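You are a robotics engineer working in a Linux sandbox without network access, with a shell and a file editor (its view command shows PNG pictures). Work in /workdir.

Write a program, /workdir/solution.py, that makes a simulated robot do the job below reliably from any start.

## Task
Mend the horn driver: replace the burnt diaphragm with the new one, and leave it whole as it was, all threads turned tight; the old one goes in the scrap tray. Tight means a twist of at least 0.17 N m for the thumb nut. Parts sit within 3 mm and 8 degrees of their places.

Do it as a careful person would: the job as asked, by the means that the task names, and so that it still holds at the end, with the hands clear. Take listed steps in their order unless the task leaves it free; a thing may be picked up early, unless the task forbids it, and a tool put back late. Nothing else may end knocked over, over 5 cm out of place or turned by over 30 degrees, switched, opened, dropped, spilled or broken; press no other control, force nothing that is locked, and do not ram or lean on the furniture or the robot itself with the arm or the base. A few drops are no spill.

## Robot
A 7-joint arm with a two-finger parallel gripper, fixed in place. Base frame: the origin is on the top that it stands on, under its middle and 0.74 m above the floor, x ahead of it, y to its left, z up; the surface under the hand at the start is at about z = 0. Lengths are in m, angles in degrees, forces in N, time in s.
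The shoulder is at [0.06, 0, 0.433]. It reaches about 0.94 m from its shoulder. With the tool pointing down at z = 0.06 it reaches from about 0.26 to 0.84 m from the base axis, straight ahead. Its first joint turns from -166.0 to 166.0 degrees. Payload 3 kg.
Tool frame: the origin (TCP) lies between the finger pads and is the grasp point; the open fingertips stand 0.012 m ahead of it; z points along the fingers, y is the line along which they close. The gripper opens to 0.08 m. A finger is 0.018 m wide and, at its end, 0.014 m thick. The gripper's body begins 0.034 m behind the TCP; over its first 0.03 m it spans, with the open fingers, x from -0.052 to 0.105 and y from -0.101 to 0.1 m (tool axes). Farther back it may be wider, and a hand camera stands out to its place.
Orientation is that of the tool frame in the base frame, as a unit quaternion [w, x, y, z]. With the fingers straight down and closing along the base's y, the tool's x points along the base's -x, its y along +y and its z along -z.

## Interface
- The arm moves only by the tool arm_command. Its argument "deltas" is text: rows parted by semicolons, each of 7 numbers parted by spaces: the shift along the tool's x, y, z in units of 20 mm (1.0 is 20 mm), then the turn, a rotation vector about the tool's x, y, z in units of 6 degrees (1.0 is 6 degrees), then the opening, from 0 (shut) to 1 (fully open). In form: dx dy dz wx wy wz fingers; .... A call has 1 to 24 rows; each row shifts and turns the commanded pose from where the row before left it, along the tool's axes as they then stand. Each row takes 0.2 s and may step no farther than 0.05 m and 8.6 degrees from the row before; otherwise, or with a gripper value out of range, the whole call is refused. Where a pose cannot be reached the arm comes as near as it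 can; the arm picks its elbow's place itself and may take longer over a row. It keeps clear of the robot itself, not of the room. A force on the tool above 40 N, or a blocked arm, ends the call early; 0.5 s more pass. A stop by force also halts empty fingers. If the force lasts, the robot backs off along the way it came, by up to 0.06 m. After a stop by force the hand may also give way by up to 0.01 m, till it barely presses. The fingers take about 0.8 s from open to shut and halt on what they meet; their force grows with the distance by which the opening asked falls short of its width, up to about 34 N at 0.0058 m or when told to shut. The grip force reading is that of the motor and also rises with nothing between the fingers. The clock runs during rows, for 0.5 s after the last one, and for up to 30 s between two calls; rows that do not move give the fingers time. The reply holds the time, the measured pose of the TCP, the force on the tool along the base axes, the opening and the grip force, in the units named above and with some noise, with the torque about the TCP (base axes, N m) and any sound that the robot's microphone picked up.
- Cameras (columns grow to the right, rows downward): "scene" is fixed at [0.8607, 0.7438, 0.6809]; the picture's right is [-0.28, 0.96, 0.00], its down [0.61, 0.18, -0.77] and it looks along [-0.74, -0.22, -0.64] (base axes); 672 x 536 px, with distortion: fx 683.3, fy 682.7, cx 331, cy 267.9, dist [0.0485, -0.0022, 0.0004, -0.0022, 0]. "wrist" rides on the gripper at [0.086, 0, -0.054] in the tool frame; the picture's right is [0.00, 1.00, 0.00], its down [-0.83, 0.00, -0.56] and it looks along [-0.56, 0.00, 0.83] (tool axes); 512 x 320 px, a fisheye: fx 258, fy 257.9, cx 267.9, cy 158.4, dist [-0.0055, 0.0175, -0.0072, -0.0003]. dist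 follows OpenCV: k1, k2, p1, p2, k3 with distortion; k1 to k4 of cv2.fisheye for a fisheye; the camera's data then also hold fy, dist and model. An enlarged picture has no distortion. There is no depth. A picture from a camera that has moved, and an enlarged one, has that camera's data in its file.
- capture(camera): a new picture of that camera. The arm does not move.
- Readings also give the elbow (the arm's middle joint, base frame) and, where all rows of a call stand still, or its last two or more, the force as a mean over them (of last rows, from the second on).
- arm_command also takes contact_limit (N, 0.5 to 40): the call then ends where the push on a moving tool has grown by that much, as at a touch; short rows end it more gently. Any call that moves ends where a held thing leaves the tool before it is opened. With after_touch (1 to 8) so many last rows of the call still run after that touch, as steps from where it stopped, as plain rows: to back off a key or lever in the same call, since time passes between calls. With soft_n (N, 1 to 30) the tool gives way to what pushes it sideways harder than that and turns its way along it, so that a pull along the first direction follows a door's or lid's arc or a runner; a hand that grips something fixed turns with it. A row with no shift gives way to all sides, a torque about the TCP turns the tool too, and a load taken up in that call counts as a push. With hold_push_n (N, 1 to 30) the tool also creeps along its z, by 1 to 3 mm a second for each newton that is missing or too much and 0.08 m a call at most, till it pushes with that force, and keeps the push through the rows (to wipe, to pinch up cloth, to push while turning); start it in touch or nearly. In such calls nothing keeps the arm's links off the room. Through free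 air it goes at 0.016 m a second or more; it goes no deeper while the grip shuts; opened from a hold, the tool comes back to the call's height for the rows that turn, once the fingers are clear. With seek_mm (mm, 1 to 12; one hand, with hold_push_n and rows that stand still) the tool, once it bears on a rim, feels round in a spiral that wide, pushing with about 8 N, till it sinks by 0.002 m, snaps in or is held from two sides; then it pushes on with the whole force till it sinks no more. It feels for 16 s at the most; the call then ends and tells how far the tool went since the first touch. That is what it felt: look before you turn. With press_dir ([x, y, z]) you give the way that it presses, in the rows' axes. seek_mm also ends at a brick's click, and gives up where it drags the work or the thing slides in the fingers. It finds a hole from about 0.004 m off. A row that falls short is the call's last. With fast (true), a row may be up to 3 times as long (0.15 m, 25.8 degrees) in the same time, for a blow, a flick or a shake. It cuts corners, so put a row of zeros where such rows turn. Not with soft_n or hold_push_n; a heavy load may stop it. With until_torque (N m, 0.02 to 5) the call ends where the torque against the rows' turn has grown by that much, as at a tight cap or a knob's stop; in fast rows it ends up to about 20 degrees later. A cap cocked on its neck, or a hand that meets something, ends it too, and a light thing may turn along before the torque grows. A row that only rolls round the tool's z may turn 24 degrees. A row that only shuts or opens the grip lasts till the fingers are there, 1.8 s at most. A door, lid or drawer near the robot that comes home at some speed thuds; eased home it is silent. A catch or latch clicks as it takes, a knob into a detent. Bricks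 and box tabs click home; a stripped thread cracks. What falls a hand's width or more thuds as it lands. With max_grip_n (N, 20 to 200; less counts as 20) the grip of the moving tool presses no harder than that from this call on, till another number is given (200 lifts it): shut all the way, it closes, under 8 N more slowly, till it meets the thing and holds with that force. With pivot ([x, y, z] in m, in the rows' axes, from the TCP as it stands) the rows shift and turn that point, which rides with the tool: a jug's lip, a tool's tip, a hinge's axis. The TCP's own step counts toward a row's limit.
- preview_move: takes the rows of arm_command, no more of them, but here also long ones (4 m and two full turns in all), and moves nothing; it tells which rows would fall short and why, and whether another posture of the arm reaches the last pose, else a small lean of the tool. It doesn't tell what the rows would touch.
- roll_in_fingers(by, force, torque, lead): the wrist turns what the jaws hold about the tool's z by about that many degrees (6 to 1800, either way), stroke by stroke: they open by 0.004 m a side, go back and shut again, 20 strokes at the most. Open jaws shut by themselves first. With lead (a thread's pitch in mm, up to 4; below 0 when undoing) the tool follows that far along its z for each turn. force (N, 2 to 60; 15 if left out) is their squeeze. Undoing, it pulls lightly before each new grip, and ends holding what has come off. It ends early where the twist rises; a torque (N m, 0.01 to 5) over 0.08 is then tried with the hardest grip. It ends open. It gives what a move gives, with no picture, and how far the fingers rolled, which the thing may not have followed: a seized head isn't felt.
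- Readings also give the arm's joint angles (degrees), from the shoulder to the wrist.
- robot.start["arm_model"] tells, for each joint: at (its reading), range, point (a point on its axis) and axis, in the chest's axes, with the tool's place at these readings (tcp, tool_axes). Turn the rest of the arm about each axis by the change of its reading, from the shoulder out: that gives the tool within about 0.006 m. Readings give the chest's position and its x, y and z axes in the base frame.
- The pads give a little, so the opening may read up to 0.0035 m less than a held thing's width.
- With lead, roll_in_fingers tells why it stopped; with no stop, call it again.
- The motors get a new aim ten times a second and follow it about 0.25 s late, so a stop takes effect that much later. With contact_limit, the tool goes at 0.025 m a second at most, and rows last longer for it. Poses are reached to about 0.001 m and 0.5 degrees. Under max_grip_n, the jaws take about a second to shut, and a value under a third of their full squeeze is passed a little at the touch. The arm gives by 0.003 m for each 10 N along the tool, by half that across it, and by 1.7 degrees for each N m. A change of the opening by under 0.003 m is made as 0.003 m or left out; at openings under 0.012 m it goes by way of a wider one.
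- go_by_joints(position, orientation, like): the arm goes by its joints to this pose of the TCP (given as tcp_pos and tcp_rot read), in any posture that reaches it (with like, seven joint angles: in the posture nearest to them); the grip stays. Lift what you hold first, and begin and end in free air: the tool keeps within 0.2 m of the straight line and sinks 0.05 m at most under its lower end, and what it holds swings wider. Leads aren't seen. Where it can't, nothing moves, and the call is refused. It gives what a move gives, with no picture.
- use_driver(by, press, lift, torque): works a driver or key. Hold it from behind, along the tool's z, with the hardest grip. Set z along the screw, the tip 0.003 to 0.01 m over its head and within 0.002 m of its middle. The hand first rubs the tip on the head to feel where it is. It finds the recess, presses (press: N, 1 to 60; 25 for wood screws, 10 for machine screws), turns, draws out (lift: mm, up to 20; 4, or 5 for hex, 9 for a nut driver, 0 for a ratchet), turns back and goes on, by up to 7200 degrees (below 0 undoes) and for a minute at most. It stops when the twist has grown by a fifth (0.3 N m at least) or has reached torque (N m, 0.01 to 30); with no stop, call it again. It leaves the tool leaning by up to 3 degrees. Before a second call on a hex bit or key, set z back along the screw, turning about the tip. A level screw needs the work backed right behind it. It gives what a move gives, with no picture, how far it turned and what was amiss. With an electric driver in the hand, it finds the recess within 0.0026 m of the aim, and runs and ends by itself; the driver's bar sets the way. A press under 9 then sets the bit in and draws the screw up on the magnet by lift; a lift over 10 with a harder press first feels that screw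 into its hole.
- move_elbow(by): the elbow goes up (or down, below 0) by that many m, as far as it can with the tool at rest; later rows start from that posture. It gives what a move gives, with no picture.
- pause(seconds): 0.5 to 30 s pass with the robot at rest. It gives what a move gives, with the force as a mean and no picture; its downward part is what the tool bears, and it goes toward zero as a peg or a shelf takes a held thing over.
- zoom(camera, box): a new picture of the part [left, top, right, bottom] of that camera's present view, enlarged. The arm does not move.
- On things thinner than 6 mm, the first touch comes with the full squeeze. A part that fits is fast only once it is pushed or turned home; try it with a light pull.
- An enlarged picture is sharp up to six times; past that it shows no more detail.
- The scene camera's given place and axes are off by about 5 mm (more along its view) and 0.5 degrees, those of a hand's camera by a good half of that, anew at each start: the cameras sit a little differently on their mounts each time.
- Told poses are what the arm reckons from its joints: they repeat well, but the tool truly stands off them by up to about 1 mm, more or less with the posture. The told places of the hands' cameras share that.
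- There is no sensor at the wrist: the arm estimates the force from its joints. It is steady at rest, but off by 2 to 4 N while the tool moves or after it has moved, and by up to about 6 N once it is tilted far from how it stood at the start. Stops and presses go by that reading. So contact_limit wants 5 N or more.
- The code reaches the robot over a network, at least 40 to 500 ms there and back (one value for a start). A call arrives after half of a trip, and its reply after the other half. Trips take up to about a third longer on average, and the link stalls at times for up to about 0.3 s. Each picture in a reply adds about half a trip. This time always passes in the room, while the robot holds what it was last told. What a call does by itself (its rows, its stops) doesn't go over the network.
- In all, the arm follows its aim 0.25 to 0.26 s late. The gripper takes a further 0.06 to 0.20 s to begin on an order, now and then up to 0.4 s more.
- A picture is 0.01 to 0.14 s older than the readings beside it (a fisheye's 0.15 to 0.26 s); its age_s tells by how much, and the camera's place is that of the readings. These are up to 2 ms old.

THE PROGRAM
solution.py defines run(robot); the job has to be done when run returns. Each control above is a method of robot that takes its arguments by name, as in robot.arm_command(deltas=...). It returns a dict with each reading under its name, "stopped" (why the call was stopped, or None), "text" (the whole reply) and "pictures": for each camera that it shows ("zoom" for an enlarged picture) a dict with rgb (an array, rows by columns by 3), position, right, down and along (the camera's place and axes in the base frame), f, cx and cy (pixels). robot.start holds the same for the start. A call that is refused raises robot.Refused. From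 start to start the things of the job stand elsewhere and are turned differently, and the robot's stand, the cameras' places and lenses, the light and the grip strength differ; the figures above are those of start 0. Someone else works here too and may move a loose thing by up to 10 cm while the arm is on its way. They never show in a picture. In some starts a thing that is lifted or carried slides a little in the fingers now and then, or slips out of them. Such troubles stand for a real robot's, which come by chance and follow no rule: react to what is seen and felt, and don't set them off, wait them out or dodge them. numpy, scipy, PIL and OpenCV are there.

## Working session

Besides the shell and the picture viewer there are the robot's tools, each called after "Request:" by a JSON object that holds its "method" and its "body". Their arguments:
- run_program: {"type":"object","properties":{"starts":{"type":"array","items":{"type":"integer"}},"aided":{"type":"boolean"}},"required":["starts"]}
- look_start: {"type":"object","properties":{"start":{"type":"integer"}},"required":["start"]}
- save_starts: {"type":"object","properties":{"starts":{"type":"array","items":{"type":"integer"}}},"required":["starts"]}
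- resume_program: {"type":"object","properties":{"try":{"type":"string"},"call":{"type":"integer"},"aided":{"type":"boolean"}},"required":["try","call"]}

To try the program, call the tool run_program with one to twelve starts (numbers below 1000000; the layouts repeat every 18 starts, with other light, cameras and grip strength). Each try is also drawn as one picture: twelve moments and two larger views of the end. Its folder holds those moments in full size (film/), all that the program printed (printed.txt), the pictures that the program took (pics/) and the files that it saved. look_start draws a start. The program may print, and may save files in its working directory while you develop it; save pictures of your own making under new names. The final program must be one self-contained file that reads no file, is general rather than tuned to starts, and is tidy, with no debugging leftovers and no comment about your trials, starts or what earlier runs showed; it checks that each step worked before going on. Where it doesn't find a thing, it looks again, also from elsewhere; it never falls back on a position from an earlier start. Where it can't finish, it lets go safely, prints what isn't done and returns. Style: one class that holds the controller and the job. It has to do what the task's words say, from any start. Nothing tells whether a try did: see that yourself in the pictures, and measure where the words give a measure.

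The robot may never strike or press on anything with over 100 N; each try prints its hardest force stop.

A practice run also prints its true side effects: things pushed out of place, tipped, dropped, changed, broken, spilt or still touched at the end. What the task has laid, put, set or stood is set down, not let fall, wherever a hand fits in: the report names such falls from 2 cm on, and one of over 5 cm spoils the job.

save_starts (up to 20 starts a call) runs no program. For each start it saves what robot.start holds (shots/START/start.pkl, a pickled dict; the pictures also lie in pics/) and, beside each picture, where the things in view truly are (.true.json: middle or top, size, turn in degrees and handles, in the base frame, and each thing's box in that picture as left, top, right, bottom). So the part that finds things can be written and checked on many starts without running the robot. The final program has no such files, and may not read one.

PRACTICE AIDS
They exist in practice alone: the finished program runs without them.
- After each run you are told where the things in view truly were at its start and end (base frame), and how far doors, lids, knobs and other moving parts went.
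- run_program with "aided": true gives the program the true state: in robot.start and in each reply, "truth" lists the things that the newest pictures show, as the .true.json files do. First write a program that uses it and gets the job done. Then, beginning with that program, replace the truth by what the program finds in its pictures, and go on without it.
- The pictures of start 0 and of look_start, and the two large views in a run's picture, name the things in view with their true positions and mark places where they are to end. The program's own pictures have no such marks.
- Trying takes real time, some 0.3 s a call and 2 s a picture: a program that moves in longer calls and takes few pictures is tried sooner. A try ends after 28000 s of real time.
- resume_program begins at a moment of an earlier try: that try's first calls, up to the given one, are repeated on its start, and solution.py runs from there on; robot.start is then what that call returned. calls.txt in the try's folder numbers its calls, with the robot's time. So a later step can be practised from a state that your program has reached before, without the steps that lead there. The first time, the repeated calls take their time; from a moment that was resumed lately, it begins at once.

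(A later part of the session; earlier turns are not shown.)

```bash
cd /workdir && cat build.sh ed.py && wc -l src/*.py && cat src/a_head.py src/a2_shapes.py
```

```text
cat src/a_head.py src/a2_shapes.py src/b_motion.py src/c_fit.py src/d_job.py src/${1:-z_dev}.py > solution.py && python3 -m pyflakes solution.py 2>/dev/null; python3 -c "import ast;ast.parse(open('solution.py').read())" && wc -l solution.py
def sub(f,a,b,n=1):
    s=open(f).read(); assert s.count(a)>=1,(f,a); assert n==0 or s.count(a)==n,(f,a,s.count(a)); open(f,'w').write(s.replace(a,b))
def cut(f,a,b,new):
    s=open(f).read(); i=s.index(a); j=s.index(b,i) if b else len(s); open(f,'w').write(s[:i]+new+s[j:])
A='src/a_head.py';B='src/b_motion.py';C='src/c_fit.py';D='src/d_job.py';Z='src/z_dev.py'
    68 src/a2_shapes.py
   309 src/a_head.py
   277 src/b_motion.py
   346 src/c_fit.py
    37 src/d_collect.py
   384 src/d_job.py
    13 src/t_a.py
    30 src/t_fits.py
    51 src/t_geom.py
    34 src/t_geom2.py
    44 src/t_geom3.py
    16 src/t_geom4.py
    42 src/t_geom5.py
    27 src/t_geom6.py
    63 src/t_survey.py
    14 src/t_x.py
    84 src/z_dev.py
   109 src/z_exp.py
  1948 total
"""Replace the burnt diaphragm of a horn driver and close the driver again."""
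import heapq
import re

import cv2
import numpy as np
from scipy.ndimage import gaussian_filter1d
from scipy.spatial.transform import Rotation

UP = np.array([0.0, 0.0, 1.0])
UPRIGHT = (0.0, 0.0)
FINGERS_DOWN = np.diag([-1.0, 1.0, -1.0])
SHOULDER = np.array([0.06, 0.0, 0.433])
UPPER_ARM, FOREARM = 0.3266, 0.3928
WRIST_BEND = -17.0              # the least angle from the forearm's line outward to the fingers
FOLDED, STRETCHED = 0.235, 0.705    # the least and the most from the shoulder to the wrist
FULL_OPENING = 0.08
FINGERTIP = 0.012               # how far the fingers reach beyond the TCP
TURN_RANGE = (-95.0, 185.0)     # the hand's turn from its bearing that suits the last joint

# Hue range (degrees), least and most saturation, after white balance.
COLOURS = {
    'red': (-18, 16, 0.42, 1.0),
    'blue': (195, 260, 0.25, 1.0),
    'yellow': (36, 56, 0.60, 1.0),
    'brass': (24, 62, 0.35, 1.0),
    'cork': (22, 38, 0.38, 0.72),
    'brown': (-10, 32, 0.16, 0.75),
}
GLARE = 195                     # polished brass may mirror a lamp and look all but white
# Colour, height at which it shows, and area, of the things as they are told in a wide picture.
LOOKS = {
    'cover': ('red', 0.012, 0.0108),
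    'tray': ('yellow', 0.018, 0.0155),
    'cork': ('cork', 0.008, 0.0068),
    'new': ('blue', 0.010, 0.0025),
    'burnt': ('brown', 0.010, 0.0025),
    'nut': ('brass', 0.018, 0.0007),
    'pole': ('red', 0.0, 0.00053),
}
LEAFLET = (0.21, 0.0965, 0.265)  # half width, half depth, height
TRAY = (0.065, 0.055, 0.028, 0.004)  # half length, half width, height, floor

# A shape is a list of upright pieces (x, y, bottom, top, radius, colour); one without height is a
# circle on a face. A part's origin is the middle of the piece by which it is gripped.
STUDS = [(0.0, 0.046), (-0.03984, -0.023), (0.03984, -0.023)]
PIN_RADIUS = 0.02175
MAGNET_TOP, PIN_TOP, STUD_TOP = 0.0523, 0.0595, 0.0652


def diaphragm(colour):
    shape = [(0, 0, -0.0055, 0.0055, 0.02595, colour), (0, 0, 0.0055, 0.0055, 0.0172, None)]
    shape += [(x, 0, 0.0055, 0.0055, 0.0018, None) for x in (-PIN_RADIUS, PIN_RADIUS)]
    return dict(shape=shape, size=0.027, foot=0.0085, width=0.052, depth=0.008,
                seat=0.0577, entry=0.007, period=180)


# size: of a ball round the origin that holds the part; foot: the origin's height on the table;
# width: in the jaws; depth: of the origin ahead of the TCP; seat: the origin's height when it is
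# home on the driver; entry: how far it slides down its pins or studs; period: of its symmetry.
PARTS = {
    'nut': dict(shape=[(0, 0, -0.0255, -0.0055, 0.0065, 'brass'), (0, 0, -0.0055, 0.0045, 0.0125, 'brass'),
                       (0, 0, 0.0055, 0.0055, 0.0115, None)],
                size=0.026, foot=0.0255, width=0.025, depth=0.0005, seat=0.0827, entry=0.003, period=None),
    'cover': dict(shape=[(0, 0, -0.013, -0.0083, 0.058, 'red'), (0, 0, -0.0083, 0.0078, 0.030, None),
                         *[(x, y, -0.0083, -0.0083, 0.0035, None) for x, y in STUDS]],
                  size=0.06, foot=0.013, width=0.060, depth=0.0065, seat=0.0653, entry=0.013, period=120),
    'new': diaphragm('blue'),
    'burnt': diaphragm('brown'),
}
NUTS = ('first nut', 'second nut', 'third nut')
THREAD_LENGTH = 0.0056          # how much higher than tight a nut stands when it is set on its stud
THREAD_PITCH = 1.0              # mm
NUT_GRIP_HEIGHT = 0.089         # keeps the fingertips above the cover's boss
NUT_OPENING = 0.034
STROKE = (-73.0, 163.0)         # the hand's turn from its bearing at the two ends of a stroke
TIGHT = 0.2                     # N m

COARSE = (0.010, 0.007, 0.005, 0.003)   # how far edges are looked for in the rounds of a fit
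MEDIUM = (0.003, 0.002, 0.0015)
FINE = (0.0015, 0.001, 0.0007, 0.0007)


def about_z(degrees):
    return Rotation.from_euler('z', degrees, degrees=True).as_matrix()


def spin(vector):
    return Rotation.from_rotvec(vector).as_matrix()


def heading(degrees):
    a = np.radians(degrees)
    return np.stack([np.cos(a), np.sin(a), np.zeros_like(a)], -1)


def angle_of(vector):
    return np.degrees(np.arctan2(vector[1], vector[0]))


def wrap(degrees, period=360.0):
    return (degrees + period / 2) % period - period / 2


def unit(vectors):
    return vectors / np.maximum(np.linalg.norm(vectors, axis=-1, keepdims=True), 1e-12)


def at_height(point, z):
    return np.array([point[0], point[1], z])


def apart(a, b):
    """Horizontal distance."""
    return np.linalg.norm(np.asarray(a)[..., :2] - np.asarray(b)[..., :2], axis=-1)


def bearing(point):
    return angle_of(point - SHOULDER)


def lean_of(axis):
    """The level rotation vector, in degrees, that takes the vertical to this axis."""
    return unit(np.cross(UP, axis))[:2] * np.degrees(np.arccos(np.clip(axis[2], -1, 1)))


def leaning(lean):
    return spin(np.radians([lean[0], lean[1], 0.0]))


def pose_of(point, turn, lean=UPRIGHT):
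    """A tool pose is [x, y, z, turn about the vertical, lean x, lean y]."""
    return np.array([*point, turn, *lean], float)


def tool_axes(pose):
    return leaning(pose[4:]) @ about_z(pose[3]) @ FINGERS_DOWN


def backed(pose, distance):
    """The pose drawn back along the fingers."""
    return pose_of(pose[:3] - distance * tool_axes(pose)[:, 2], pose[3], pose[4:])


def between(start, goal, step):
    """Poses on the straight way to the goal, each at most one row from the last."""
    way = goal - start
    count = max(np.linalg.norm(way[:3]) / step, (abs(way[3]) + np.linalg.norm(way[4:])) / 8, 1)
    return np.linspace(start, goal, int(np.ceil(count - 1e-6)) + 1)[1:]


def round_the_arm(start, goal):
    """Poses on a way that swings round the arm's column and bends out where the arm can't fold."""
    ends = [np.r_[apart(pose, SHOULDER), bearing(pose[:3]), pose[2:]] for pose in (start, goal)]
    poses = [start]
    for out, way, *rest in np.linspace(*ends, len(between(start, goal, 0.03)) + 1)[1:]:
        pose = np.r_[(SHOULDER + out * heading(way))[:2], rest]
        while np.linalg.norm(wrist_of(pose) - SHOULDER) < FOLDED - 0.001:
            pose[:3] += 0.002 * heading(way)
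        poses += list(between(poses[-1], pose, 0.045))
    return poses[1:]


def raised(pose, height):
    return pose + [0, 0, height, 0, 0, 0]


def pose_with(point, axes):
    """The pose with these tool axes at this point, turned the way that the last joint allows."""
    lean = lean_of(-axes[:, 2])
    turn = wrap(angle_of(leaning(lean).T @ -axes[:, 0]) - bearing(point) - np.mean(TURN_RANGE))
    return pose_of(point, bearing(point) + np.mean(TURN_RANGE) + turn, lean)


def tilt_of(axes):
    return np.degrees(np.arccos(np.clip(axes[2, 2], -1, 1)))


def lattice(xs, ys, zs, radius=0.0):
    return np.stack(np.meshgrid(xs, ys, zs, [radius]), -1).reshape(-1, 4)


def hand_points(width):
    """Balls (x, y, z, radius) in the tool frame that cover the hand at this opening."""
    balls = [lattice(np.linspace(-0.024, 0.024, 7), np.linspace(-0.101, 0.101, 26), [-0.034]),
             lattice([-0.034, 0.034], np.linspace(-0.102, 0.102, 11), [-0.06, -0.1]),
             lattice([-0.052, -0.044, -0.036], np.linspace(-0.018, 0.018, 5), [-0.039, -0.09]),
             lattice(np.linspace(0.07, 0.107, 6), np.linspace(-0.02, 0.02, 6), [-0.042, -0.09]),
             lattice([0], [0], [-0.15, -0.2, -0.25], 0.052),
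             lattice([0], [-0.068], [-0.125], 0.024)]
    for out, z in ((0, 0.012), (0.007, 0.012), (0.014, 0.012), (0.015, 0), (0.027, -0.028)):
        balls.append(lattice([-0.009, -0.003, 0.003, 0.009], np.array([-1, 1]) * (width / 2 + out), [z]))
    return np.vstack(balls)


def wrist_of(pose):
    """Where the arm's wrist is at this tool pose."""
    along, out = tool_axes(pose)[:, 2], heading(bearing(pose[:3]))
    return pose[:3] - 0.207 * along - 0.088 * unit(out - (out @ along) * along)


def project(view, points):
    """Pixel places of base-frame points; what the lens cannot see lands outside the picture."""
    v = (points - view['eye']) @ view['axes'].T
    off = np.maximum(np.hypot(v[..., 0], v[..., 1]), 1e-9)
    angle = np.arctan2(off, v[..., 2])
    k = view.get('dist')
    if view.get('model') == 'fisheye':
        seen = angle < 1.35
        a2 = angle ** 2
        scale = angle * (1 + a2 * (k[0] + a2 * (k[1] + a2 * (k[2] + a2 * k[3])))) / off
        x, y = v[..., 0] * scale, v[..., 1] * scale
    else:
        seen = angle < (1.2 if k is None else 0.85)
        depth = np.where(seen, v[..., 2], 1.0)
        x, y = v[..., 0] / depth, v[..., 1] / depth
        if k is not None:
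            r2 = x * x + y * y
            scale = 1 + r2 * (k[0] + r2 * (k[1] + r2 * k[4]))
            x, y = (x * scale + 2 * k[2] * x * y + k[3] * (r2 + 2 * x * x),
                    y * scale + 2 * k[3] * x * y + k[2] * (r2 + 2 * y * y))
    pixels = np.stack([view['f'] * x + view['cx'], view.get('fy', view['f']) * y + view['cy']], -1)
    return np.where(seen[..., None], pixels, -99.0).astype(np.float32)


def sample(view, image, points, outside=0.0):
    """An image's values at a two-dimensional array of base-frame points."""
    pixels = project(view, points)
    return cv2.remap(image.astype(np.float32, copy=False), pixels, None, cv2.INTER_LINEAR,
                     borderMode=cv2.BORDER_CONSTANT, borderValue=(outside,) * 3)


def mask_of(view, colour):
    """1 where the picture has this colour, else 0."""
    if colour not in view:
        hue, saturation, value = cv2.split(view['hsv'])
        if colour == 'table':
            mask = (saturation < 0.2) & (value > 0.45 * view['level']) & (value < 1.45 * view['level'])
        elif colour == 'paper':
            mask = (saturation < 0.3) & (value > 1.4 * view['level'])
        else:
            low, high, palest, deepest = COLOURS[colour]
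            mask = (((hue - low) % 360 < high - low) & (saturation >= palest) & (saturation <= deepest)
                    & (value > 0.04))
            if colour == 'brass':
                mask |= view['rgb'].min(2) > GLARE
        view[colour] = mask.astype(np.float32)
    return view[colour]


def level_grid(centre, half, step, z):
    line = np.arange(-half, half, step)
    x, y = np.meshgrid(centre[0] + line, centre[1] + line)
    return np.stack([x, y, np.full_like(x, z)], -1)


def prism(centre, turn, halves, height):
    """An upright convex body as rows (normal, offset); halves: its faces' distances all round."""
    normals = heading(turn + np.arange(len(halves)) * 360.0 / len(halves))
    sides = np.column_stack([normals, normals @ at_height(centre, 0) + halves])
    return np.vstack([sides, [0, 0, 1, height]])


def post(centre, radius, height):
    return prism(centre, 0, [radius] * 12, height)


def tent(centre, turn):
    half_width, half_depth, height = LEAFLET
    body = prism(centre, turn, [half_depth, half_width] * 2, height)
    for face in (0, 2):
        body[face, 2] = half_depth / height
        body[face] /= np.linalg.norm(body[face, :3])
    return body


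def gap_to(body, points):
    """About how far points lie outside a convex body; below zero inside it."""
    return (points @ body[:, :3].T - body[:, 3]).max(-1)


def kind_of(name):
    return 'nut' if name in NUTS else name


def part_of(name):
    return PARTS[kind_of(name)]


def shifted(shape, x, y, z):
    return [(px + x, py + y, bottom + z, top + z, *rest) for px, py, bottom, top, *rest in shape]


def round_pieces(shape):
    return [piece for piece in shape if piece[0] == piece[1] == 0]


def rim_points(shape):
    """Points round the rims of a shape's solid pieces."""
    ring = heading(np.arange(0, 360, 15))
    return np.vstack([[x, y, z] + radius * ring for x, y, bottom, top, radius, _ in shape
                      if top > bottom for z in (bottom, top)])


def bodies_of(shape, centre, axes):
    """Upright posts that enclose a shape's solid pieces."""
    clouds = [centre + rim_points([piece]) @ axes.T for piece in shape if piece[3] > piece[2]]
    return [post(cloud.mean(0), max(apart(cloud, cloud.mean(0)).max(), 0.004), cloud[:, 2].max())
            for cloud in clouds]


def outlines(shape, eye):
    """The edges of a shape that an eye sees, all in the shape's frame.

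    Returns their points, the directions across them, the piece of each, and which of them
    border on the background.
    """
    points, alongs, outs, pieces, borders = [], [], [], [], []

    def add(piece, places, along, out, border):
        points.append(places)
        alongs.append(np.broadcast_to(along, places.shape))
        outs.append(np.broadcast_to(out, places.shape))
        pieces.append(np.full(len(places), piece))
        borders.append(np.broadcast_to(border, len(places)))

    for piece, (x, y, bottom, top, radius, _) in enumerate(shape):
        middle = np.array([x, y, 0.0])
        out = heading(np.linspace(0, 360, int(np.clip(radius * 2400, 16, 96)), endpoint=False))
        ring = middle + radius * out
        wall_seen = (((eye - ring) * out).sum(1) > 0) & (top > bottom)
        for z, side in ((top, 1), (bottom, -1))[:1 + (top > bottom)]:
            cap_seen = side * (eye[2] - z) > 0
            seen = wall_seen | cap_seen
            add(piece, (ring + z * UP)[seen], np.cross(UP, out[seen]), out[seen] + side * UP,
                (wall_seen != cap_seen)[seen])
        if top > bottom and apart(eye, middle) > radius:
            heights = np.arange(bottom + 0.001, top - 0.0005, 0.0015)[:, None]
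            for side in (-1, 1):
                swing = side * np.degrees(np.arccos(radius / apart(eye, middle)))
                flank = heading(angle_of(eye - middle) + swing)
                add(piece, middle + radius * flank + heights * UP, UP, flank, True)
    points, alongs, outs, pieces, borders = map(np.concatenate, (points, alongs, outs, pieces, borders))

    sight = eye - points
    seen = np.ones(len(points), bool)
    for piece, (x, y, bottom, top, radius, _) in enumerate(shape):
        if top > bottom:
            rise = np.where(np.abs(sight[:, 2]) < 1e-9, 1e-9, sight[:, 2])
            slab = np.sort([(z - points[:, 2]) / rise for z in (bottom + 0.0004, top - 0.0004)], 0)
            offset, level = points[:, :2] - [x, y], sight[:, :2]
            nearest = np.clip(-(offset * level).sum(1) / (level ** 2).sum(1), *np.maximum(slab, 0))
            inside = np.linalg.norm(offset + nearest[:, None] * level, axis=1) < radius + 0.0004
            seen &= ~(inside & (slab[1] > 0) & (pieces != piece))
    across = unit(np.cross(sight, alongs))
    across *= np.sign((across * outs).sum(1))[:, None]
    return points[seen], across[seen], pieces[seen], borders[seen]


def find_edges(view, image, points, across, reach, colour=False):
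    """How far across each point the nearest clear edge lies, and how clear it is (0 to 1)."""
    offsets = np.linspace(-1.4 * reach, 1.4 * reach, 57)
    profile = sample(view, image, points[:, None] + offsets[:, None] * across[:, None], np.nan)
    slope = gaussian_filter1d(profile, 2.5, axis=1, order=1) * 2.5 * np.sqrt(2 * np.pi)
    if colour:
        clarity = np.nan_to_num(-slope - 0.25) / 0.4
    else:
        brightness = gaussian_filter1d(profile.max(2), 5, axis=1)
        clarity = np.nan_to_num(np.linalg.norm(slope, axis=2) / (brightness + 0.1) - 0.03) / 0.25
    peaks = np.zeros(clarity.shape, bool)
    peaks[:, 8:-8] = (clarity[:, 8:-8] >= clarity[:, 7:-9]) & (clarity[:, 8:-8] > clarity[:, 9:-7])
    appeal = np.where(peaks, np.sqrt(np.maximum(clarity, 0)) * np.exp(-0.5 * (offsets / reach) ** 2), 0)
    best, rows = np.clip(appeal.argmax(1), 1, len(offsets) - 2), np.arange(len(points))
    before, peak, after = (clarity[rows, best + shift] for shift in (-1, 0, 1))
    nudge = 0.5 * (after - before) / np.maximum(2 * peak - before - after, 1e-6)
    return (offsets[best] + np.clip(nudge, -0.5, 0.5) * (offsets[1] - offsets[0]),
            np.clip(peak, 0, 1) * (appeal[rows, best] > 0))
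```

```bash
cd /workdir && cat src/b_motion.py
```

```text
class HornDriverJob:
    """Drives the arm, reads the pictures and carries out the repair.

    A step raises LookupError when a part is not where it was taken to be; the step is then
    begun anew with a fresh look. RuntimeError means that the job cannot go on.
    """

    def __init__(self, robot):
        self.robot = robot
        self.held = None                # the name of the part in the fingers
        self.in_hand = None             # its centre and axes in the tool frame
        self.read(robot.start)
        self.aim, self.grip = self.pose.copy(), 1.0
        lens = robot.start['pictures']['wrist']
        axes = tool_axes(self.pose)
        self.lens = dict(lens, eye=axes.T @ (lens['position'] - self.pose[:3]),
                         axes=np.array([lens['right'], lens['down'], lens['along']]) @ axes)
        self.mount_shift, self.mount_turn = np.zeros(3), np.eye(3)
        self.scene_shift = np.zeros(3)
        self.balance = {}
        self.table_views = []
        self.driver = None              # the magnet's centre and axes
        self.pins = 0.0                 # the pins' direction from the magnet's x
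        self.tray = None                # its centre and turn
        self.fitted = {*NUTS, 'cover', 'burnt'}
        self.stood = set()              # the parts that were seen to stand upright on the table
        self.places = {}                # each part's centre and axes when it was last seen
        self.bodies = {'stand': [prism(np.array([-0.03, 0.035]), 0, [0.18] * 4, 0.11)]}

    # ---------------------------------------------------------------- moving

    def read(self, reply):
        """Keeps a reply's readings."""
        w, x, y, z = reply['tcp_rot']
        axes = Rotation.from_quat([x, y, z, w]).as_matrix()
        point = np.array(reply['tcp_pos'])
        lean = lean_of(-axes[:, 2])
        turn = angle_of(leaning(lean).T @ -axes[:, 0])
        by_joint = bearing(point) - reply['joint angles'][6]
        self.pose = pose_of(point, by_joint + wrap(turn - by_joint), lean)
        self.opening = reply['opening']
        self.reply = reply

    @staticmethod
    def row(start, end, grip):
        axes = tool_axes(start)
        shift = axes.T @ (end[:3] - start[:3])
        turn = Rotation.from_matrix(axes.T @ tool_axes(end)).as_rotvec(degrees=True)
        return ' '.join('%.5f' % value for value in (*(shift / 0.02), *(turn / 6), grip))

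    def send(self, poses, grips, **limits):
        """Runs through the poses; returns why the arm stopped early, or None."""
        for first in range(0, len(poses), 24):
            rows = []
            for pose, grip in zip(poses[first:first + 24], grips[first:first + 24]):
                rows.append(self.row(self.aim, pose, grip))
                self.aim, self.grip = pose.copy(), grip
            self.read(self.robot.arm_command(deltas=';'.join(rows), **limits))
            stopped = self.reply['stopped'] or next((key for key in self.reply if 'out of reach' in key), None)
            if stopped:
                self.aim = self.pose.copy()
            if self.held and (self.opening < 0.004 or 'left the tool' in str(stopped)):
                name = self.let_go()
                raise LookupError(f'the {name} slipped out of the fingers')
            if stopped:
                return stopped
        return None

    def move(self, goal, step=0.03, rest=0, **limits):
        poses = list(between(self.aim, goal, step)) + [goal] * rest
        return self.send(poses, [self.grip] * len(poses), **limits)

    def set_opening(self, width):
        self.send([self.aim] * 2, [width / FULL_OPENING] * 2)

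    def gaps(self, pose, balls, ignore=None):
        """The gaps between the arm, whose hand these balls cover, and each known thing."""
        hand, wrist = pose[:3] + balls[:, :3] @ tool_axes(pose).T, wrist_of(pose)
        forearm = wrist + np.outer(np.arange(0, 0.3, 0.05), unit(SHOULDER + 0.2 * UP - wrist))
        points, radii = np.vstack([hand, forearm]), np.r_[balls[:, 3], [0.07] * len(forearm)]
        gaps = [(hand[:, 2] * np.where(balls[:, 2] > -0.02, 8, 1)).min(),    # fingers may go low
                (apart(hand, SHOULDER) - balls[:, 3]).min() - 0.08]
        gaps += [min((gap_to(body, points) - radii).min() for body in bodies)
                 for name, bodies in self.bodies.items() if name != ignore]
        return np.array(gaps)

    @staticmethod
    def within_reach(pose):
        """Whether the arm, elbow up, gets to a pose without a joint near its end."""
        wrist, way = wrist_of(pose) - SHOULDER, bearing(pose[:3])
        span, out, along = np.linalg.norm(wrist), heading(way), tool_axes(pose)[:, 2]
        if not (FOLDED < span < STRETCHED and wrist @ out > 0.12 and abs(way) < 150):
            return False
        forearm = np.arctan2(wrist @ out, -wrist[2]) - np.arccos(
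            (FOREARM ** 2 + span ** 2 - UPPER_ARM ** 2) / (2 * FOREARM * span))
        return (np.degrees(forearm - np.arctan2(along @ out, -along[2])) > WRIST_BEND
                and TURN_RANGE[0] <= pose[3] - way <= TURN_RANGE[1] and np.linalg.norm(pose[4:]) <= 55)

    def arm_reaches(self, pose):
        """Asks the robot whether it gets to a pose."""
        way = [self.aim, *round_the_arm(self.aim, pose)[:-1:4], pose]
        rows = ';'.join(self.row(a, b, self.grip) for a, b in zip(way, way[1:]))
        verdict = str(self.robot.preview_move(deltas=rows).get('would fall short'))
        return str(len(way) - 1) not in re.findall(r'\d+', verdict.split('(')[0])

    def choose(self, options, width, ignore=None):
        """The best of (cost, pose) that the arm reaches; a narrow gap counts heavily against one."""
        balls = hand_points(width)
        queue = [(cost, index, False) for index, (cost, _) in enumerate(options)]
        heapq.heapify(queue)
        asked = 0
        while queue and asked < 40:
            cost, index, rated = heapq.heappop(queue)
            pose = options[index][1]
            if rated:
                asked += 1
                if self.arm_reaches(pose):
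                    return pose
            elif self.within_reach(pose) and self.within_reach(raised(pose, 0.02)):
                gaps = self.gaps(pose, balls, ignore)
                if gaps.min() > 0.001:
                    cost += 50 * (np.maximum(1 - gaps / 0.015, 0) ** 2).sum()
                    heapq.heappush(queue, (cost, index, True))
        return None

    def keep_elbow_up(self):
        """Raises the elbow when it has swung aside, where it would come near the things around."""
        sideways = heading(bearing(wrist_of(self.pose)) + 90)
        if abs((self.reply['elbow'] - SHOULDER) @ sideways) > 0.14:
            self.read(self.robot.move_elbow(by=0.3))

    def free_way(self, goal):
        """The lowest way to a pose that clears everything."""
        start, balls = self.aim, hand_points(max(self.opening, self.grip * FULL_OPENING))
        if self.held:
            centre, axes = self.in_hand
            load = centre + rim_points(part_of(self.held)['shape']) @ axes.T
            balls = np.vstack([balls, np.column_stack([load, np.zeros(len(load))])])
        needed = min(0.012, min(self.gaps(end, balls).min() for end in (start, goal)) - 0.002)
        for height in np.arange(max(start[2], goal[2]), 0.42, 0.02):
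            lifted = pose_of(at_height(start, height), start[3], start[4:])
            over = pose_of(at_height(goal, height), goal[3], goal[4:])
            swing = bearing(goal[:3]) - bearing(start[:3])
            turned_first = pose_of(lifted[:3], goal[3] - swing, start[4:])
            turned_last = pose_of(over[:3], start[3] + swing, goal[4:])
            for detour in ([], [turned_first], [turned_last]):
                corners, way = [start, lifted, *detour, over, goal], [start]
                for a, b in zip(corners, corners[1:]):
                    for pose in [] if np.allclose(a, b) else round_the_arm(a, b):
                        way += list(between(way[-1], pose, 0.045))
                if all(self.gaps(pose, balls).min() >= needed for pose in way[1:]):
                    return way[1:] + [goal] * 2
        raise LookupError('there is no free way for the arm')

    def travel(self, goal):
        """Goes to a pose in free air."""
        way = self.free_way(goal)
        self.keep_elbow_up()
        stopped = self.send(way, [self.grip] * len(way))
        if stopped:
            raise LookupError('the arm was stopped on its way: ' + stopped)
        self.keep_elbow_up()
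        if np.linalg.norm(goal[:3] - self.pose[:3]) > 0.008 or np.abs(goal - self.pose)[3:].max() > 4:
            raise LookupError('the arm fell short of its goal')

    def approach(self, goal):
        """Goes the last stretch to a pose with care and corrects the aim until it is there."""
        if self.move(goal, 0.005, rest=1, contact_limit=8):
            return False
        for _ in range(4):
            miss = goal - self.pose
            if apart(goal, self.pose) < 0.0004 and np.abs(miss[3:]).max() < 0.35:
                break
            self.move(self.aim + miss * 0.8, rest=1)
        return True

    # ---------------------------------------------------------------- pictures

    def view(self, picture, camera):
        """A picture with its colours balanced and its camera's place corrected."""
        image = picture['rgb'].astype(np.float32) / 255
        if camera not in self.balance:
            top = image.max(2)
            grey = image[(top - image.min(2) < 0.27 * top) & (top > 0.18) & (top < 0.75)]
            self.balance[camera] = np.median(grey / grey.mean(1, keepdims=True), 0), np.median(grey)
        gains, level = self.balance[camera]
        image /= gains
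        view = dict(picture, image=image, level=level, hsv=cv2.cvtColor(image, cv2.COLOR_RGB2HSV),
                    tool=tool_axes(self.pose) if camera == 'wrist' else None)
        self.place_camera(view)
        return view

    def place_camera(self, view):
        tool = view['tool']
        view['eye'] = np.array(view['position'])
        view['axes'] = np.array([view['right'], view['down'], view['along']])
        if tool is None:
            view['eye'] += self.scene_shift
        else:
            view['eye'] += tool @ self.mount_shift
            view['axes'] = view['axes'] @ (tool @ self.mount_turn @ tool.T).T

    def wide(self, camera):
        return self.view(self.robot.capture(camera=camera)['pictures'][camera], camera)

    def close_up(self, centre, radius):
        """An enlarged picture from the hand's camera of a ball in space."""
        local = tool_axes(self.pose).T @ (centre - self.pose[:3])
        ways = unit(lattice([-1, 0, 1], [-1, 0, 1], [-1, 0, 1])[:, :3])
        pixels = project(self.lens, local + radius * ways)
        size = self.lens['rgb'].shape[1::-1]
        box = np.clip([pixels.min(0), pixels.max(0)], 0, size).round().astype(int)
        if (box[1] - box[0]).min() < 16:
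            raise LookupError("the place is out of the hand camera's sight")
        reply = self.robot.zoom(camera='wrist', box=box.ravel().tolist())
        return self.view(reply['pictures']['zoom'], 'wrist')

    def patches(self, view, name, floor=0.0, around=SHOULDER, half=1.0):
        """Things that look like this one in a wide picture, likeliest first: (score, centre, turn)."""
        colour, z, area = LOOKS[kind_of(name)]
        others = ['leaflet', *(nut for nut in NUTS if name in NUTS and nut in self.fitted)]
        if floor == 0 and name in (*NUTS, 'burnt', 'new'):
            others.append('magnet')
        screens = [body for other in others for body in self.bodies.get(other, [])]
        step = 0.0025 if half > 0.5 else 0.0015
        grid = level_grid(around, half, step, floor + z)
        table = sample(view, mask_of(view, 'table'), grid, np.nan)
        mask = (sample(view, mask_of(view, colour), grid) > 0.5).astype(np.uint8)
        mask = cv2.morphologyEx(mask, cv2.MORPH_CLOSE, np.ones((3, 3), np.uint8))
        found = []
        for outline in cv2.findContours(mask, cv2.RETR_EXTERNAL, cv2.CHAIN_APPROX_SIMPLE)[0]:
            size = cv2.contourArea(cv2.convexHull(outline)) * step ** 2 / area
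            if not 0.3 < size < 2.5:
                continue
            middle, sides, turn = cv2.minAreaRect(outline)
            centre = grid[0, 0] + step * np.array([*middle, 0])
            sight = np.linspace(view['eye'], centre, 400)
            if any(gap_to(body, sight).min() < -0.003 for body in screens):
                continue
            ring = middle + heading(np.arange(0, 360, 10))[:, :2] * (max(sides) / 2 + 0.025 / step)
            about = cv2.remap(table, ring[None].astype(np.float32), None, cv2.INTER_NEAREST)
            on_table = np.nansum(about) / max(np.isfinite(about).sum(), 18)
            score = min(size, 1 / size) ** 0.5 * min(sides) / max(sides) * (0.1 + 0.9 * on_table)
            found.append((score, centre, turn + 90 * (sides[1] > sides[0])))
        return sorted(found, key=lambda patch: -patch[0])

    def find_leaflet(self, views, near):
        """Fits the outline of the standing leaflet's printed face, which is turned toward near."""
        half_width, half_depth, height = LEAFLET
        papers = [cv2.GaussianBlur(mask_of(view, 'paper'), (0, 0), 1.5) for view in views]

        def frame(margin):
            across, rise = np.linspace(-half_width, half_width, 14), np.linspace(0.05, 0.95, 7)
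            y = np.r_[across, across, [half_width + margin] * 7, [-half_width - margin] * 7]
            up = np.r_[[-margin / height] * 14, [1 + margin / height] * 14, rise, rise]
            return np.stack([half_depth * (up - 1), y, height * up], -1)

        def best(origin, turns, depths, shifts, margin):
            marks, weights = np.vstack([frame(-margin), frame(margin)]), np.repeat([2, 1, 1], 14) / 56
            offsets, results = lattice(depths, shifts, [0])[:, :3], []
            for turn in turns:
                centres = at_height(origin, 0) + offsets @ about_z(turn).T
                score = -0.01 * np.linalg.norm(offsets, axis=1)
                for view, paper in zip(views, papers):
                    seen = sample(view, paper, centres[:, None] + marks @ about_z(turn).T, np.nan)
                    score += np.nan_to_num(seen[:, :42] - seen[:, 42:], nan=0.2) @ weights / len(views)
                results.append((score.max(), centres[score.argmax()], turn))
            return max(results, key=lambda result: result[0])

        _, centre, turn = best(near, np.arange(0, 360, 4), np.arange(0.14, 0.5, 0.01),
                               np.arange(-0.25, 0.25, 0.015), 0.012)
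        score, centre, turn = best(centre, turn + np.arange(-4, 4.1), np.arange(-0.016, 0.017, 0.002),
                                   np.arange(-0.024, 0.025, 0.004), 0.006)
        if score > 0.3:
            self.bodies['leaflet'] = [tent(centre, turn)]
```

```bash
cd /workdir && cat src/c_fit.py
```

```text
    # ---------------------------------------------------------------- fitting shapes

    def fit(self, shape, place, views, freedom, reaches, colour=False, frame=np.eye(3), calibrate=False):
        """Moves a shape until its edges lie on those of the pictures.

        freedom tells how far it may shift along and turn about the axes of frame (m, radians).
        With colour, the borders of its coloured pieces are used; with calibrate, the hand camera's
        mount is corrected too. Returns the place and the share of edges that were found there.
        """
        centre, axes = place
        spread = np.r_[freedom, np.repeat([0.002, 0.004], 3) * calibrate]
        moved = np.zeros(12)
        for reach in reaches:
            slopes, offsets, weights = [], [], []
            for view in views:
                points, across, pieces, borders = outlines(shape, axes.T @ (view['eye'] - centre))
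                points, across, image = centre + points @ axes.T, across @ axes.T, view['image']
                if colour:
                    tint = next(piece[5] for piece in shape if piece[5])
                    use = borders & np.array([piece[5] == tint for piece in shape])[pieces]
                    points, across, image = points[use], across[use], mask_of(view, tint)
                if not len(points):
                    return place, 0.0
                offset, weight = find_edges(view, image, points, across, reach, colour)
                slopes.append(np.hstack([across @ frame, np.cross(points - centre, across) @ frame,
                                         -across @ view['tool'],
                                         -np.cross(points - view['eye'], across) @ view['tool']]))
                offsets.append(offset)
                weights.append(weight)
            slopes, offsets, weights = map(np.concatenate, (slopes, offsets, weights))
            slopes, step = slopes * spread / reach, np.zeros(12)
            for tolerance in (1.0, 0.7, 0.5, 0.35, 0.35):
                trust = 4 * weights / (1 + ((offsets / reach - slopes @ step) / tolerance) ** 2) ** 2
                step = np.linalg.solve(slopes.T @ (slopes * trust[:, None]) + np.eye(12),
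                                       slopes.T @ (trust * offsets / reach) - moved)
            moved += step
            step *= spread
            centre, axes = centre + frame @ step[:3], spin(frame @ step[3:6]) @ axes
            if calibrate:
                self.mount_shift += step[6:9]
                self.mount_turn = spin(step[9:]) @ self.mount_turn
                for view in views:
                    self.place_camera(view)
        return (centre, axes), np.mean((weights > 0.15) & (np.abs(offsets) < 0.6 * reach))

    @staticmethod
    def contrast(shape, place, views):
        """How well the edges of a shape's off-centre pieces show at this place."""
        centre, axes = place
        marks = np.array([bool(piece[0] or piece[1]) for piece in shape])
        steps = []
        for view in views:
            points, across, pieces, _ = outlines(shape, axes.T @ (view['eye'] - centre))
            pairs = points[:, None] + np.array([[-0.0008], [0.0008]]) * across[:, None]
            seen = sample(view, view['image'], centre + pairs @ axes.T, np.nan)[marks[pieces]]
            steps += list(np.linalg.norm(seen[:, 0] - seen[:, 1], axis=1) / (seen.max((1, 2)) + 0.1))
        return np.mean(np.minimum(np.nan_to_num(steps), 0.4)) if steps else 0.0

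    def turned_to_fit(self, shape, place, views, turns):
        """The turn about its own axis, of those given, at which a shape's marks show best."""
        centre, axes = place
        return max(turns, key=lambda turn: self.contrast(shape, (centre, axes @ about_z(turn)), views))

    def best_fit(self, shape, starts, views, freedom, frame=np.eye(3)):
        """Fits a shape's round pieces from several starts, with and without the help of colour."""
        shape, fits = round_pieces(shape), []
        for start in starts:
            by_colour, _ = self.fit(shape, start, views, freedom, COARSE + MEDIUM, True, frame)
            for place, reaches in ((start, MEDIUM + FINE), (by_colour, MEDIUM + FINE), (by_colour, FINE[1:])):
                fits.append(self.fit(shape, place, views, freedom, reaches, frame=frame))
        return sorted(fits, key=lambda fit: -fit[1])

    def fit_loose(self, name, views, centre, turn):
        """The place of a part that lies near this centre in any attitude."""
        shape, period = part_of(name)['shape'], part_of(name)['period']
        if name in NUTS:
            leans = [UPRIGHT, (180, 0), *(heading(np.arange(0, 360, 30))[:, :2] * 80)]
            starts = [(centre + 0.007 * leaning(lean)[:, 2], leaning(lean)) for lean in leans]
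        else:
            leans = [UPRIGHT, *(heading(np.arange(0, 360, 45))[:, :2] * 22)]
            starts = [(centre, leaning(lean)) for lean in leans]
        freedom = [0.01, 0.01, 0.01, 0.3, 0.3, 0.3]
        for (centre, axes), support in self.best_fit(shape, starts, views, freedom):
            if (centre + rim_points(shape) @ axes.T)[:, 2].min() > -0.004:
                axes = leaning(lean_of(axes[:, 2])) @ about_z(turn)
                if not period:
                    return (centre, axes), support
                turns = np.arange(-period / 2, period / 2, 1.0)
                axes = axes @ about_z(self.turned_to_fit(shape, (centre, axes), views, turns))
                return self.fit(shape, (centre, axes), views, freedom, FINE)
        return starts[0], 0.0

    def driver_shape(self):
        """What shows of the driver with the parts that are on it now."""
        if 'cover' in self.fitted:
            shape = shifted(round_pieces(PARTS['cover']['shape']), 0, 0, PARTS['cover']['seat'])
            floor = shape[0][3]
        else:
            floor = MAGNET_TOP
            shape = [(0, 0, floor, floor, 0.060, None)]
            for kind in self.fitted:
                shape += shifted(round_pieces(PARTS[kind]['shape']), 0, 0, PARTS[kind]['seat'])
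            if not self.fitted:
                shape += [(0, 0, floor, floor, 0.0133, 'red'), (0, 0, floor, floor, 0.0159, None)]
                shape += self.pin_shape(self.pins)
        for nut, (x, y) in zip(NUTS, STUDS):
            if nut in self.fitted:
                head = [(*piece[:5], None) for piece in PARTS['nut']['shape'][1:]]
                shape += shifted(head, x, y, PARTS['nut']['seat'])
            else:
                shape += shifted(self.stud_shape(floor), x, y, 0)
        return shape

    @staticmethod
    def stud_shape(floor):
        return [(0, 0, floor, STUD_TOP - 0.0014, 0.0029, None), (0, 0, STUD_TOP, STUD_TOP, 0.0021, None)]

    @staticmethod
    def pin_shape(turn):
        return [(*(side * PIN_RADIUS * heading(turn)[:2]), MAGNET_TOP, PIN_TOP, 0.0012, None)
                for side in (-1, 1)]

    def fit_driver(self, views, near=None, calibrate=False):
        """Fits the driver from its last place, or afresh near a point; tells whether it fits."""
        shape, place = self.driver_shape(), self.driver
        sliding, turning = [0.01, 0.01, 0, 0, 0, 0], [0.005, 0.005, 0, 0, 0, 0.05]
        if near is not None:
            place = at_height(near, 0), np.eye(3) if place is None else place[1]
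            place, _ = self.fit(shape, place, views, sliding, COARSE, colour=True, calibrate=calibrate)
        place, _ = self.fit(round_pieces(shape), place, views, sliding, MEDIUM, calibrate=calibrate)
        turns = np.arange(-4, 4.1, 0.5) if near is None else np.arange(-60, 60, 0.7)
        place = place[0], place[1] @ about_z(self.turned_to_fit(shape, place, views, turns))
        if not self.fitted:
            self.pins = max((0, 60, 120), key=lambda turn: self.contrast(self.pin_shape(turn), place, views))
            shape = self.driver_shape()
        place, support = self.fit(shape, place, views, turning, FINE, calibrate=calibrate)
        if support < 0.45:
            return False
        self.driver = centre, axes = place
        self.bodies['magnet'] = [post(centre, 0.063, MAGNET_TOP)] + [
            post(centre + axes @ [x, y, 0], 0.004, STUD_TOP) for x, y in STUDS]
        for name in self.fitted:
            self.note(name, self.seat_of(name))
        return True

    def seat_of(self, name):
        """A part's centre and axes when it is home on the driver."""
        centre, axes = self.driver
        x, y = STUDS[NUTS.index(name)] if name in NUTS else (0, 0)
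        turn = self.pins if name in ('new', 'burnt') else 0
        return centre + axes @ [x, y, part_of(name)['seat']], axes @ about_z(turn)

    def note(self, name, place):
        self.places[name] = place
        self.bodies[name] = bodies_of(part_of(name)['shape'], *place)

    # ---------------------------------------------------------------- finding things

    def hover(self, point, height, turn=None, unlike=None):
        """Brings the hand over a point to look at it: at about this turn, or far from that one."""
        way, options = bearing(point), []
        for offset in np.arange(TURN_RANGE[0] + 5, TURN_RANGE[1], 15):
            if unlike is None:
                cost = 0.03 * abs(way + offset - (self.aim[3] if turn is None else turn))
            else:
                cost = 0.1 * abs(abs(way + offset - unlike) - 120)
            for lean in (0, 10, 20, -10, -20, -30):
                for extra in (0, 0.03, 0.07):
                    pose = pose_of(point, way + offset, heading(way - 90)[:2] * lean)
                    options.append((cost + 0.5 * abs(lean) + 150 * extra, backed(pose, height + extra)))
        pose = self.choose(options, FULL_OPENING)
        if pose is not None:
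            self.travel(pose)
        return pose is not None

    def sightings(self, name, last, floor=0.0):
        """Places at which to look for a thing: where it was, then wherever a wider look shows it."""
        if last is not None:
            yield last
        middle = 0.0 if self.driver is None else bearing(self.driver[0])
        outlooks = [None] + [at_height(last, 0.0)] * (last is not None) + [
            at_height(SHOULDER, 0.0) + 0.5 * heading(middle + turn) for turn in (0, -35, 35, -70, 70)]
        for outlook in outlooks:
            if outlook is not None and not self.hover(outlook, 0.33, bearing(outlook)):
                continue
            for camera in ('scene',) if outlook is None else ('wrist', 'scene'):
                for score, centre, _ in self.patches(self.wide(camera), name, floor)[:2]:
                    if score > 0.15 or floor > 0 and score > 0.05:
                        yield centre

    def see_cork(self, view, around):
        for score, centre, turn in self.patches(view, 'cork', 0, around, 0.25)[:1]:
            if score > 0.55:
                self.bodies['cork'] = [prism(centre, turn, [0.041] * 4, 0.010), post(centre, 0.024, 0.018)]

    def see_tray(self, view, least):
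        """Notes the tray if it shows well enough in this picture."""
        half_length, half_width, height, floor = TRAY
        for score, centre, turn in self.patches(view, 'tray')[:1]:
            if score > least:
                self.tray = at_height(centre, floor), turn
                self.bodies['tray'] = [
                    prism(centre + (out - 0.002) * heading(turn + side), turn + side, [0.004, span] * 2, height)
                    for side, out, span in zip((0, 90, 180, 270), [half_length, half_width] * 2,
                                               [half_width, half_length] * 2)]
                return True
        return False

    def see_driver(self, turn=None):
        """Looks at the driver from above and notes its exact place."""
        self.hover(at_height(self.driver[0], 0.06), 0.08, turn)
        if self.fit_driver([self.close_up(at_height(self.driver[0], 0.06), 0.068)]):
            return
        top = next((kind for kind in ('cover', 'new', 'burnt') if kind in self.fitted), 'pole')
        for near in self.sightings(top, self.driver[0], MAGNET_TOP):
            if self.hover(at_height(near, 0.06), 0.12):
                for _, centre, _ in self.patches(self.wide('wrist'), top, MAGNET_TOP, near, 0.2)[:1]:
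                    self.hover(at_height(centre, 0.06), 0.08, turn)
                    if self.fit_driver([self.close_up(at_height(centre, 0.06), 0.075)], centre):
                        return
        raise LookupError('the driver is not to be seen')

    def close_up_of(self, name, place):
        return self.close_up(place[0], part_of(name)['size'] + 0.008)

    def shows_at(self, name, place):
        """Whether a part lies at about this place, in the hand camera's sight; notes it if so."""
        shape, views = part_of(name)['shape'], [self.close_up_of(name, place)]
        place, _ = self.best_fit(shape, [place], views, [0.005, 0.005, 0, 0, 0, 0])[0]
        if part_of(name)['period']:
            place = place[0], place[1] @ about_z(self.turned_to_fit(shape, place, views, np.arange(-12, 13)))
        place, support = self.fit(shape, place, views, [0.003, 0.003, 0, 0, 0, 0.03], FINE)
        if support > 0.55:
            self.note(name, place)
        return support > 0.55

    def locate(self, name):
        """Finds a loose part, measures it from two sides and notes its place."""
        last, axes = self.places.get(name, (None, np.eye(3)))
        on_driver = PARTS['cover']['seat'] - 0.008 if 'cover' in self.fitted else MAGNET_TOP
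        for near in self.sightings(name, last):
            over_driver = apart(near, self.driver[0]) < 0.09
            if not self.hover(at_height(near, 0.06 if over_driver else 0.015), 0.1):
                continue
            if near is last and name in self.stood and self.shows_at(name, self.places[name]):
                return
            view = self.wide('wrist')
            self.see_cork(view, near)
            found = self.patches(view, name, 0, near, 0.2)
            found += [(score + 0.5, centre, turn) for score, centre, turn in
                      self.patches(view, name, on_driver, near, 0.2) if apart(centre, self.driver[0]) < 0.065]
            for _, centre, _ in sorted(found, key=lambda patch: 3 * apart(patch[1], near) - patch[0])[:2]:
                if apart(centre, near) > 0.02 and not self.hover(centre, 0.1):
                    continue
                radius = part_of(name)['size'] + 0.014
                near, views = centre, [self.close_up(centre, radius)]
                self.hover(centre, 0.1, unlike=self.aim[3])
                views.append(self.close_up(centre, radius))
                place, support = self.fit_loose(name, views, centre, angle_of(axes[:, 0]))
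                if support > 0.5:
                    self.see_cork(self.wide('wrist'), centre)
                    self.swap_nuts(name, place)
                    self.note(name, place)
                    self.stood.discard(name)
                    return
        raise LookupError(f'the {name} is not to be seen')

    def swap_nuts(self, name, place):
        """The nuts are alike: when the one found is another, that one takes over the lost one's part."""
        for other in set(NUTS) - self.fitted - {name} if name in NUTS else ():
            if apart(self.places[other][0], place[0]) < 0.012:
                self.note(other, self.places[name])
                self.stood.discard(other)

    def measure_held(self, standing=False):
        """Measures how the part sits in the fingers, between which it can only slide and swivel.

        One picture hardly tells how far off a thing is. So a part that still stands is taken to
        have kept its height, and a lifted one to have slid only along the fingers.
        """
        part, tool = part_of(self.held), tool_axes(self.pose)
        shape, (centre, axes) = part['shape'], self.held_place(self.pose)
        views = [self.close_up_of(self.held, (centre, axes))]
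        freedom = [0.004 * standing, 0.0004, 0.004 * (not standing), 0.006, 0.1, 0.006]
        for pitches, least in (((0, -2.5, 2.5), 0.65), ((0, -8, 8, -16, 16, -28, 28), 0.45)):
            starts = [(centre, spin(np.radians(pitch) * tool[:, 1]) @ axes) for pitch in pitches]
            place, support = self.best_fit(shape, starts, views, freedom, tool)[0]
            if support > least:
                break
            freedom[0] = freedom[2] = 0.004
        else:
            raise LookupError(f'the {self.held} does not show well in the fingers')
        if part['period']:
            turn = self.turned_to_fit(shape, place, views, np.arange(-25, 25, 0.5))
            place, freedom[5] = (place[0], place[1] @ about_z(turn)), 0.03
            place, _ = self.fit(shape, place, views, freedom, FINE, frame=tool)
        self.in_hand = tool.T @ (place[0] - self.pose[:3]), tool.T @ place[1]

    def held_place(self, pose):
        tool = tool_axes(pose)
        return pose[:3] + tool @ self.in_hand[0], tool @ self.in_hand[1]

    def survey(self):
        """Finds the driver and what stands round it, and corrects the hand camera on the driver."""
        scene = self.view(self.robot.start['pictures']['scene'], 'scene')
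        self.wide('wrist')
        guesses = [centre for _, centre, _ in self.patches(scene, 'cover', MAGNET_TOP)]
        self.move(pose_of(at_height(self.aim, max(self.aim[2], 0.33)), self.aim[3]))
        for near in self.sightings('cover', guesses[0] if guesses else None, MAGNET_TOP):
            if not self.hover(at_height(near, 0), 0.33, bearing(near)):
                continue
            del self.balance['wrist']
            above = self.wide('wrist')
            found = [centre for score, centre, _ in self.patches(above, 'cover', MAGNET_TOP, near, 0.2)
                     if score > 0.35]
            if found:
                break
        else:
            raise LookupError('the driver is not to be seen')
        centre, scene = found[0], self.wide('scene')
        for _, seen, _ in self.patches(scene, 'cover', MAGNET_TOP)[:1]:
            if apart(seen, centre) < 0.04:
                self.scene_shift += centre - seen
                self.place_camera(scene)
        self.find_leaflet([scene], centre)
        self.bodies['magnet'] = [post(centre, 0.07, 0.09)]

        views, self.table_views = [], [scene, above]
        for turn, height, aside in ((0, 0.17, 0.035), (-70, 0.135, 0), (10, 0.12, 0), (90, 0.14, -0.03),
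                                    (170, 0.12, 0), (170, 0.16, 0.03)):
            turn += bearing(centre)
            self.travel(pose_of(at_height(centre, height) + aside * heading(turn + 90), turn))
            views.append(self.close_up(at_height(centre, 0.066), 0.072))
            if height > 0.13:
                self.table_views.append(self.wide('wrist'))
        if not self.fit_driver(views, centre, calibrate=True):
            raise LookupError('the driver does not show well')
        for view in self.table_views:
            self.place_camera(view)
        self.find_leaflet(self.table_views, centre)
        self.see_cork(scene, centre)
        self.see_tray(scene, 0.4)
        for score, seen, _ in self.patches(scene, 'new')[:1]:
            if score > 0.15:
                self.note('new', (seen, np.eye(3)))
```

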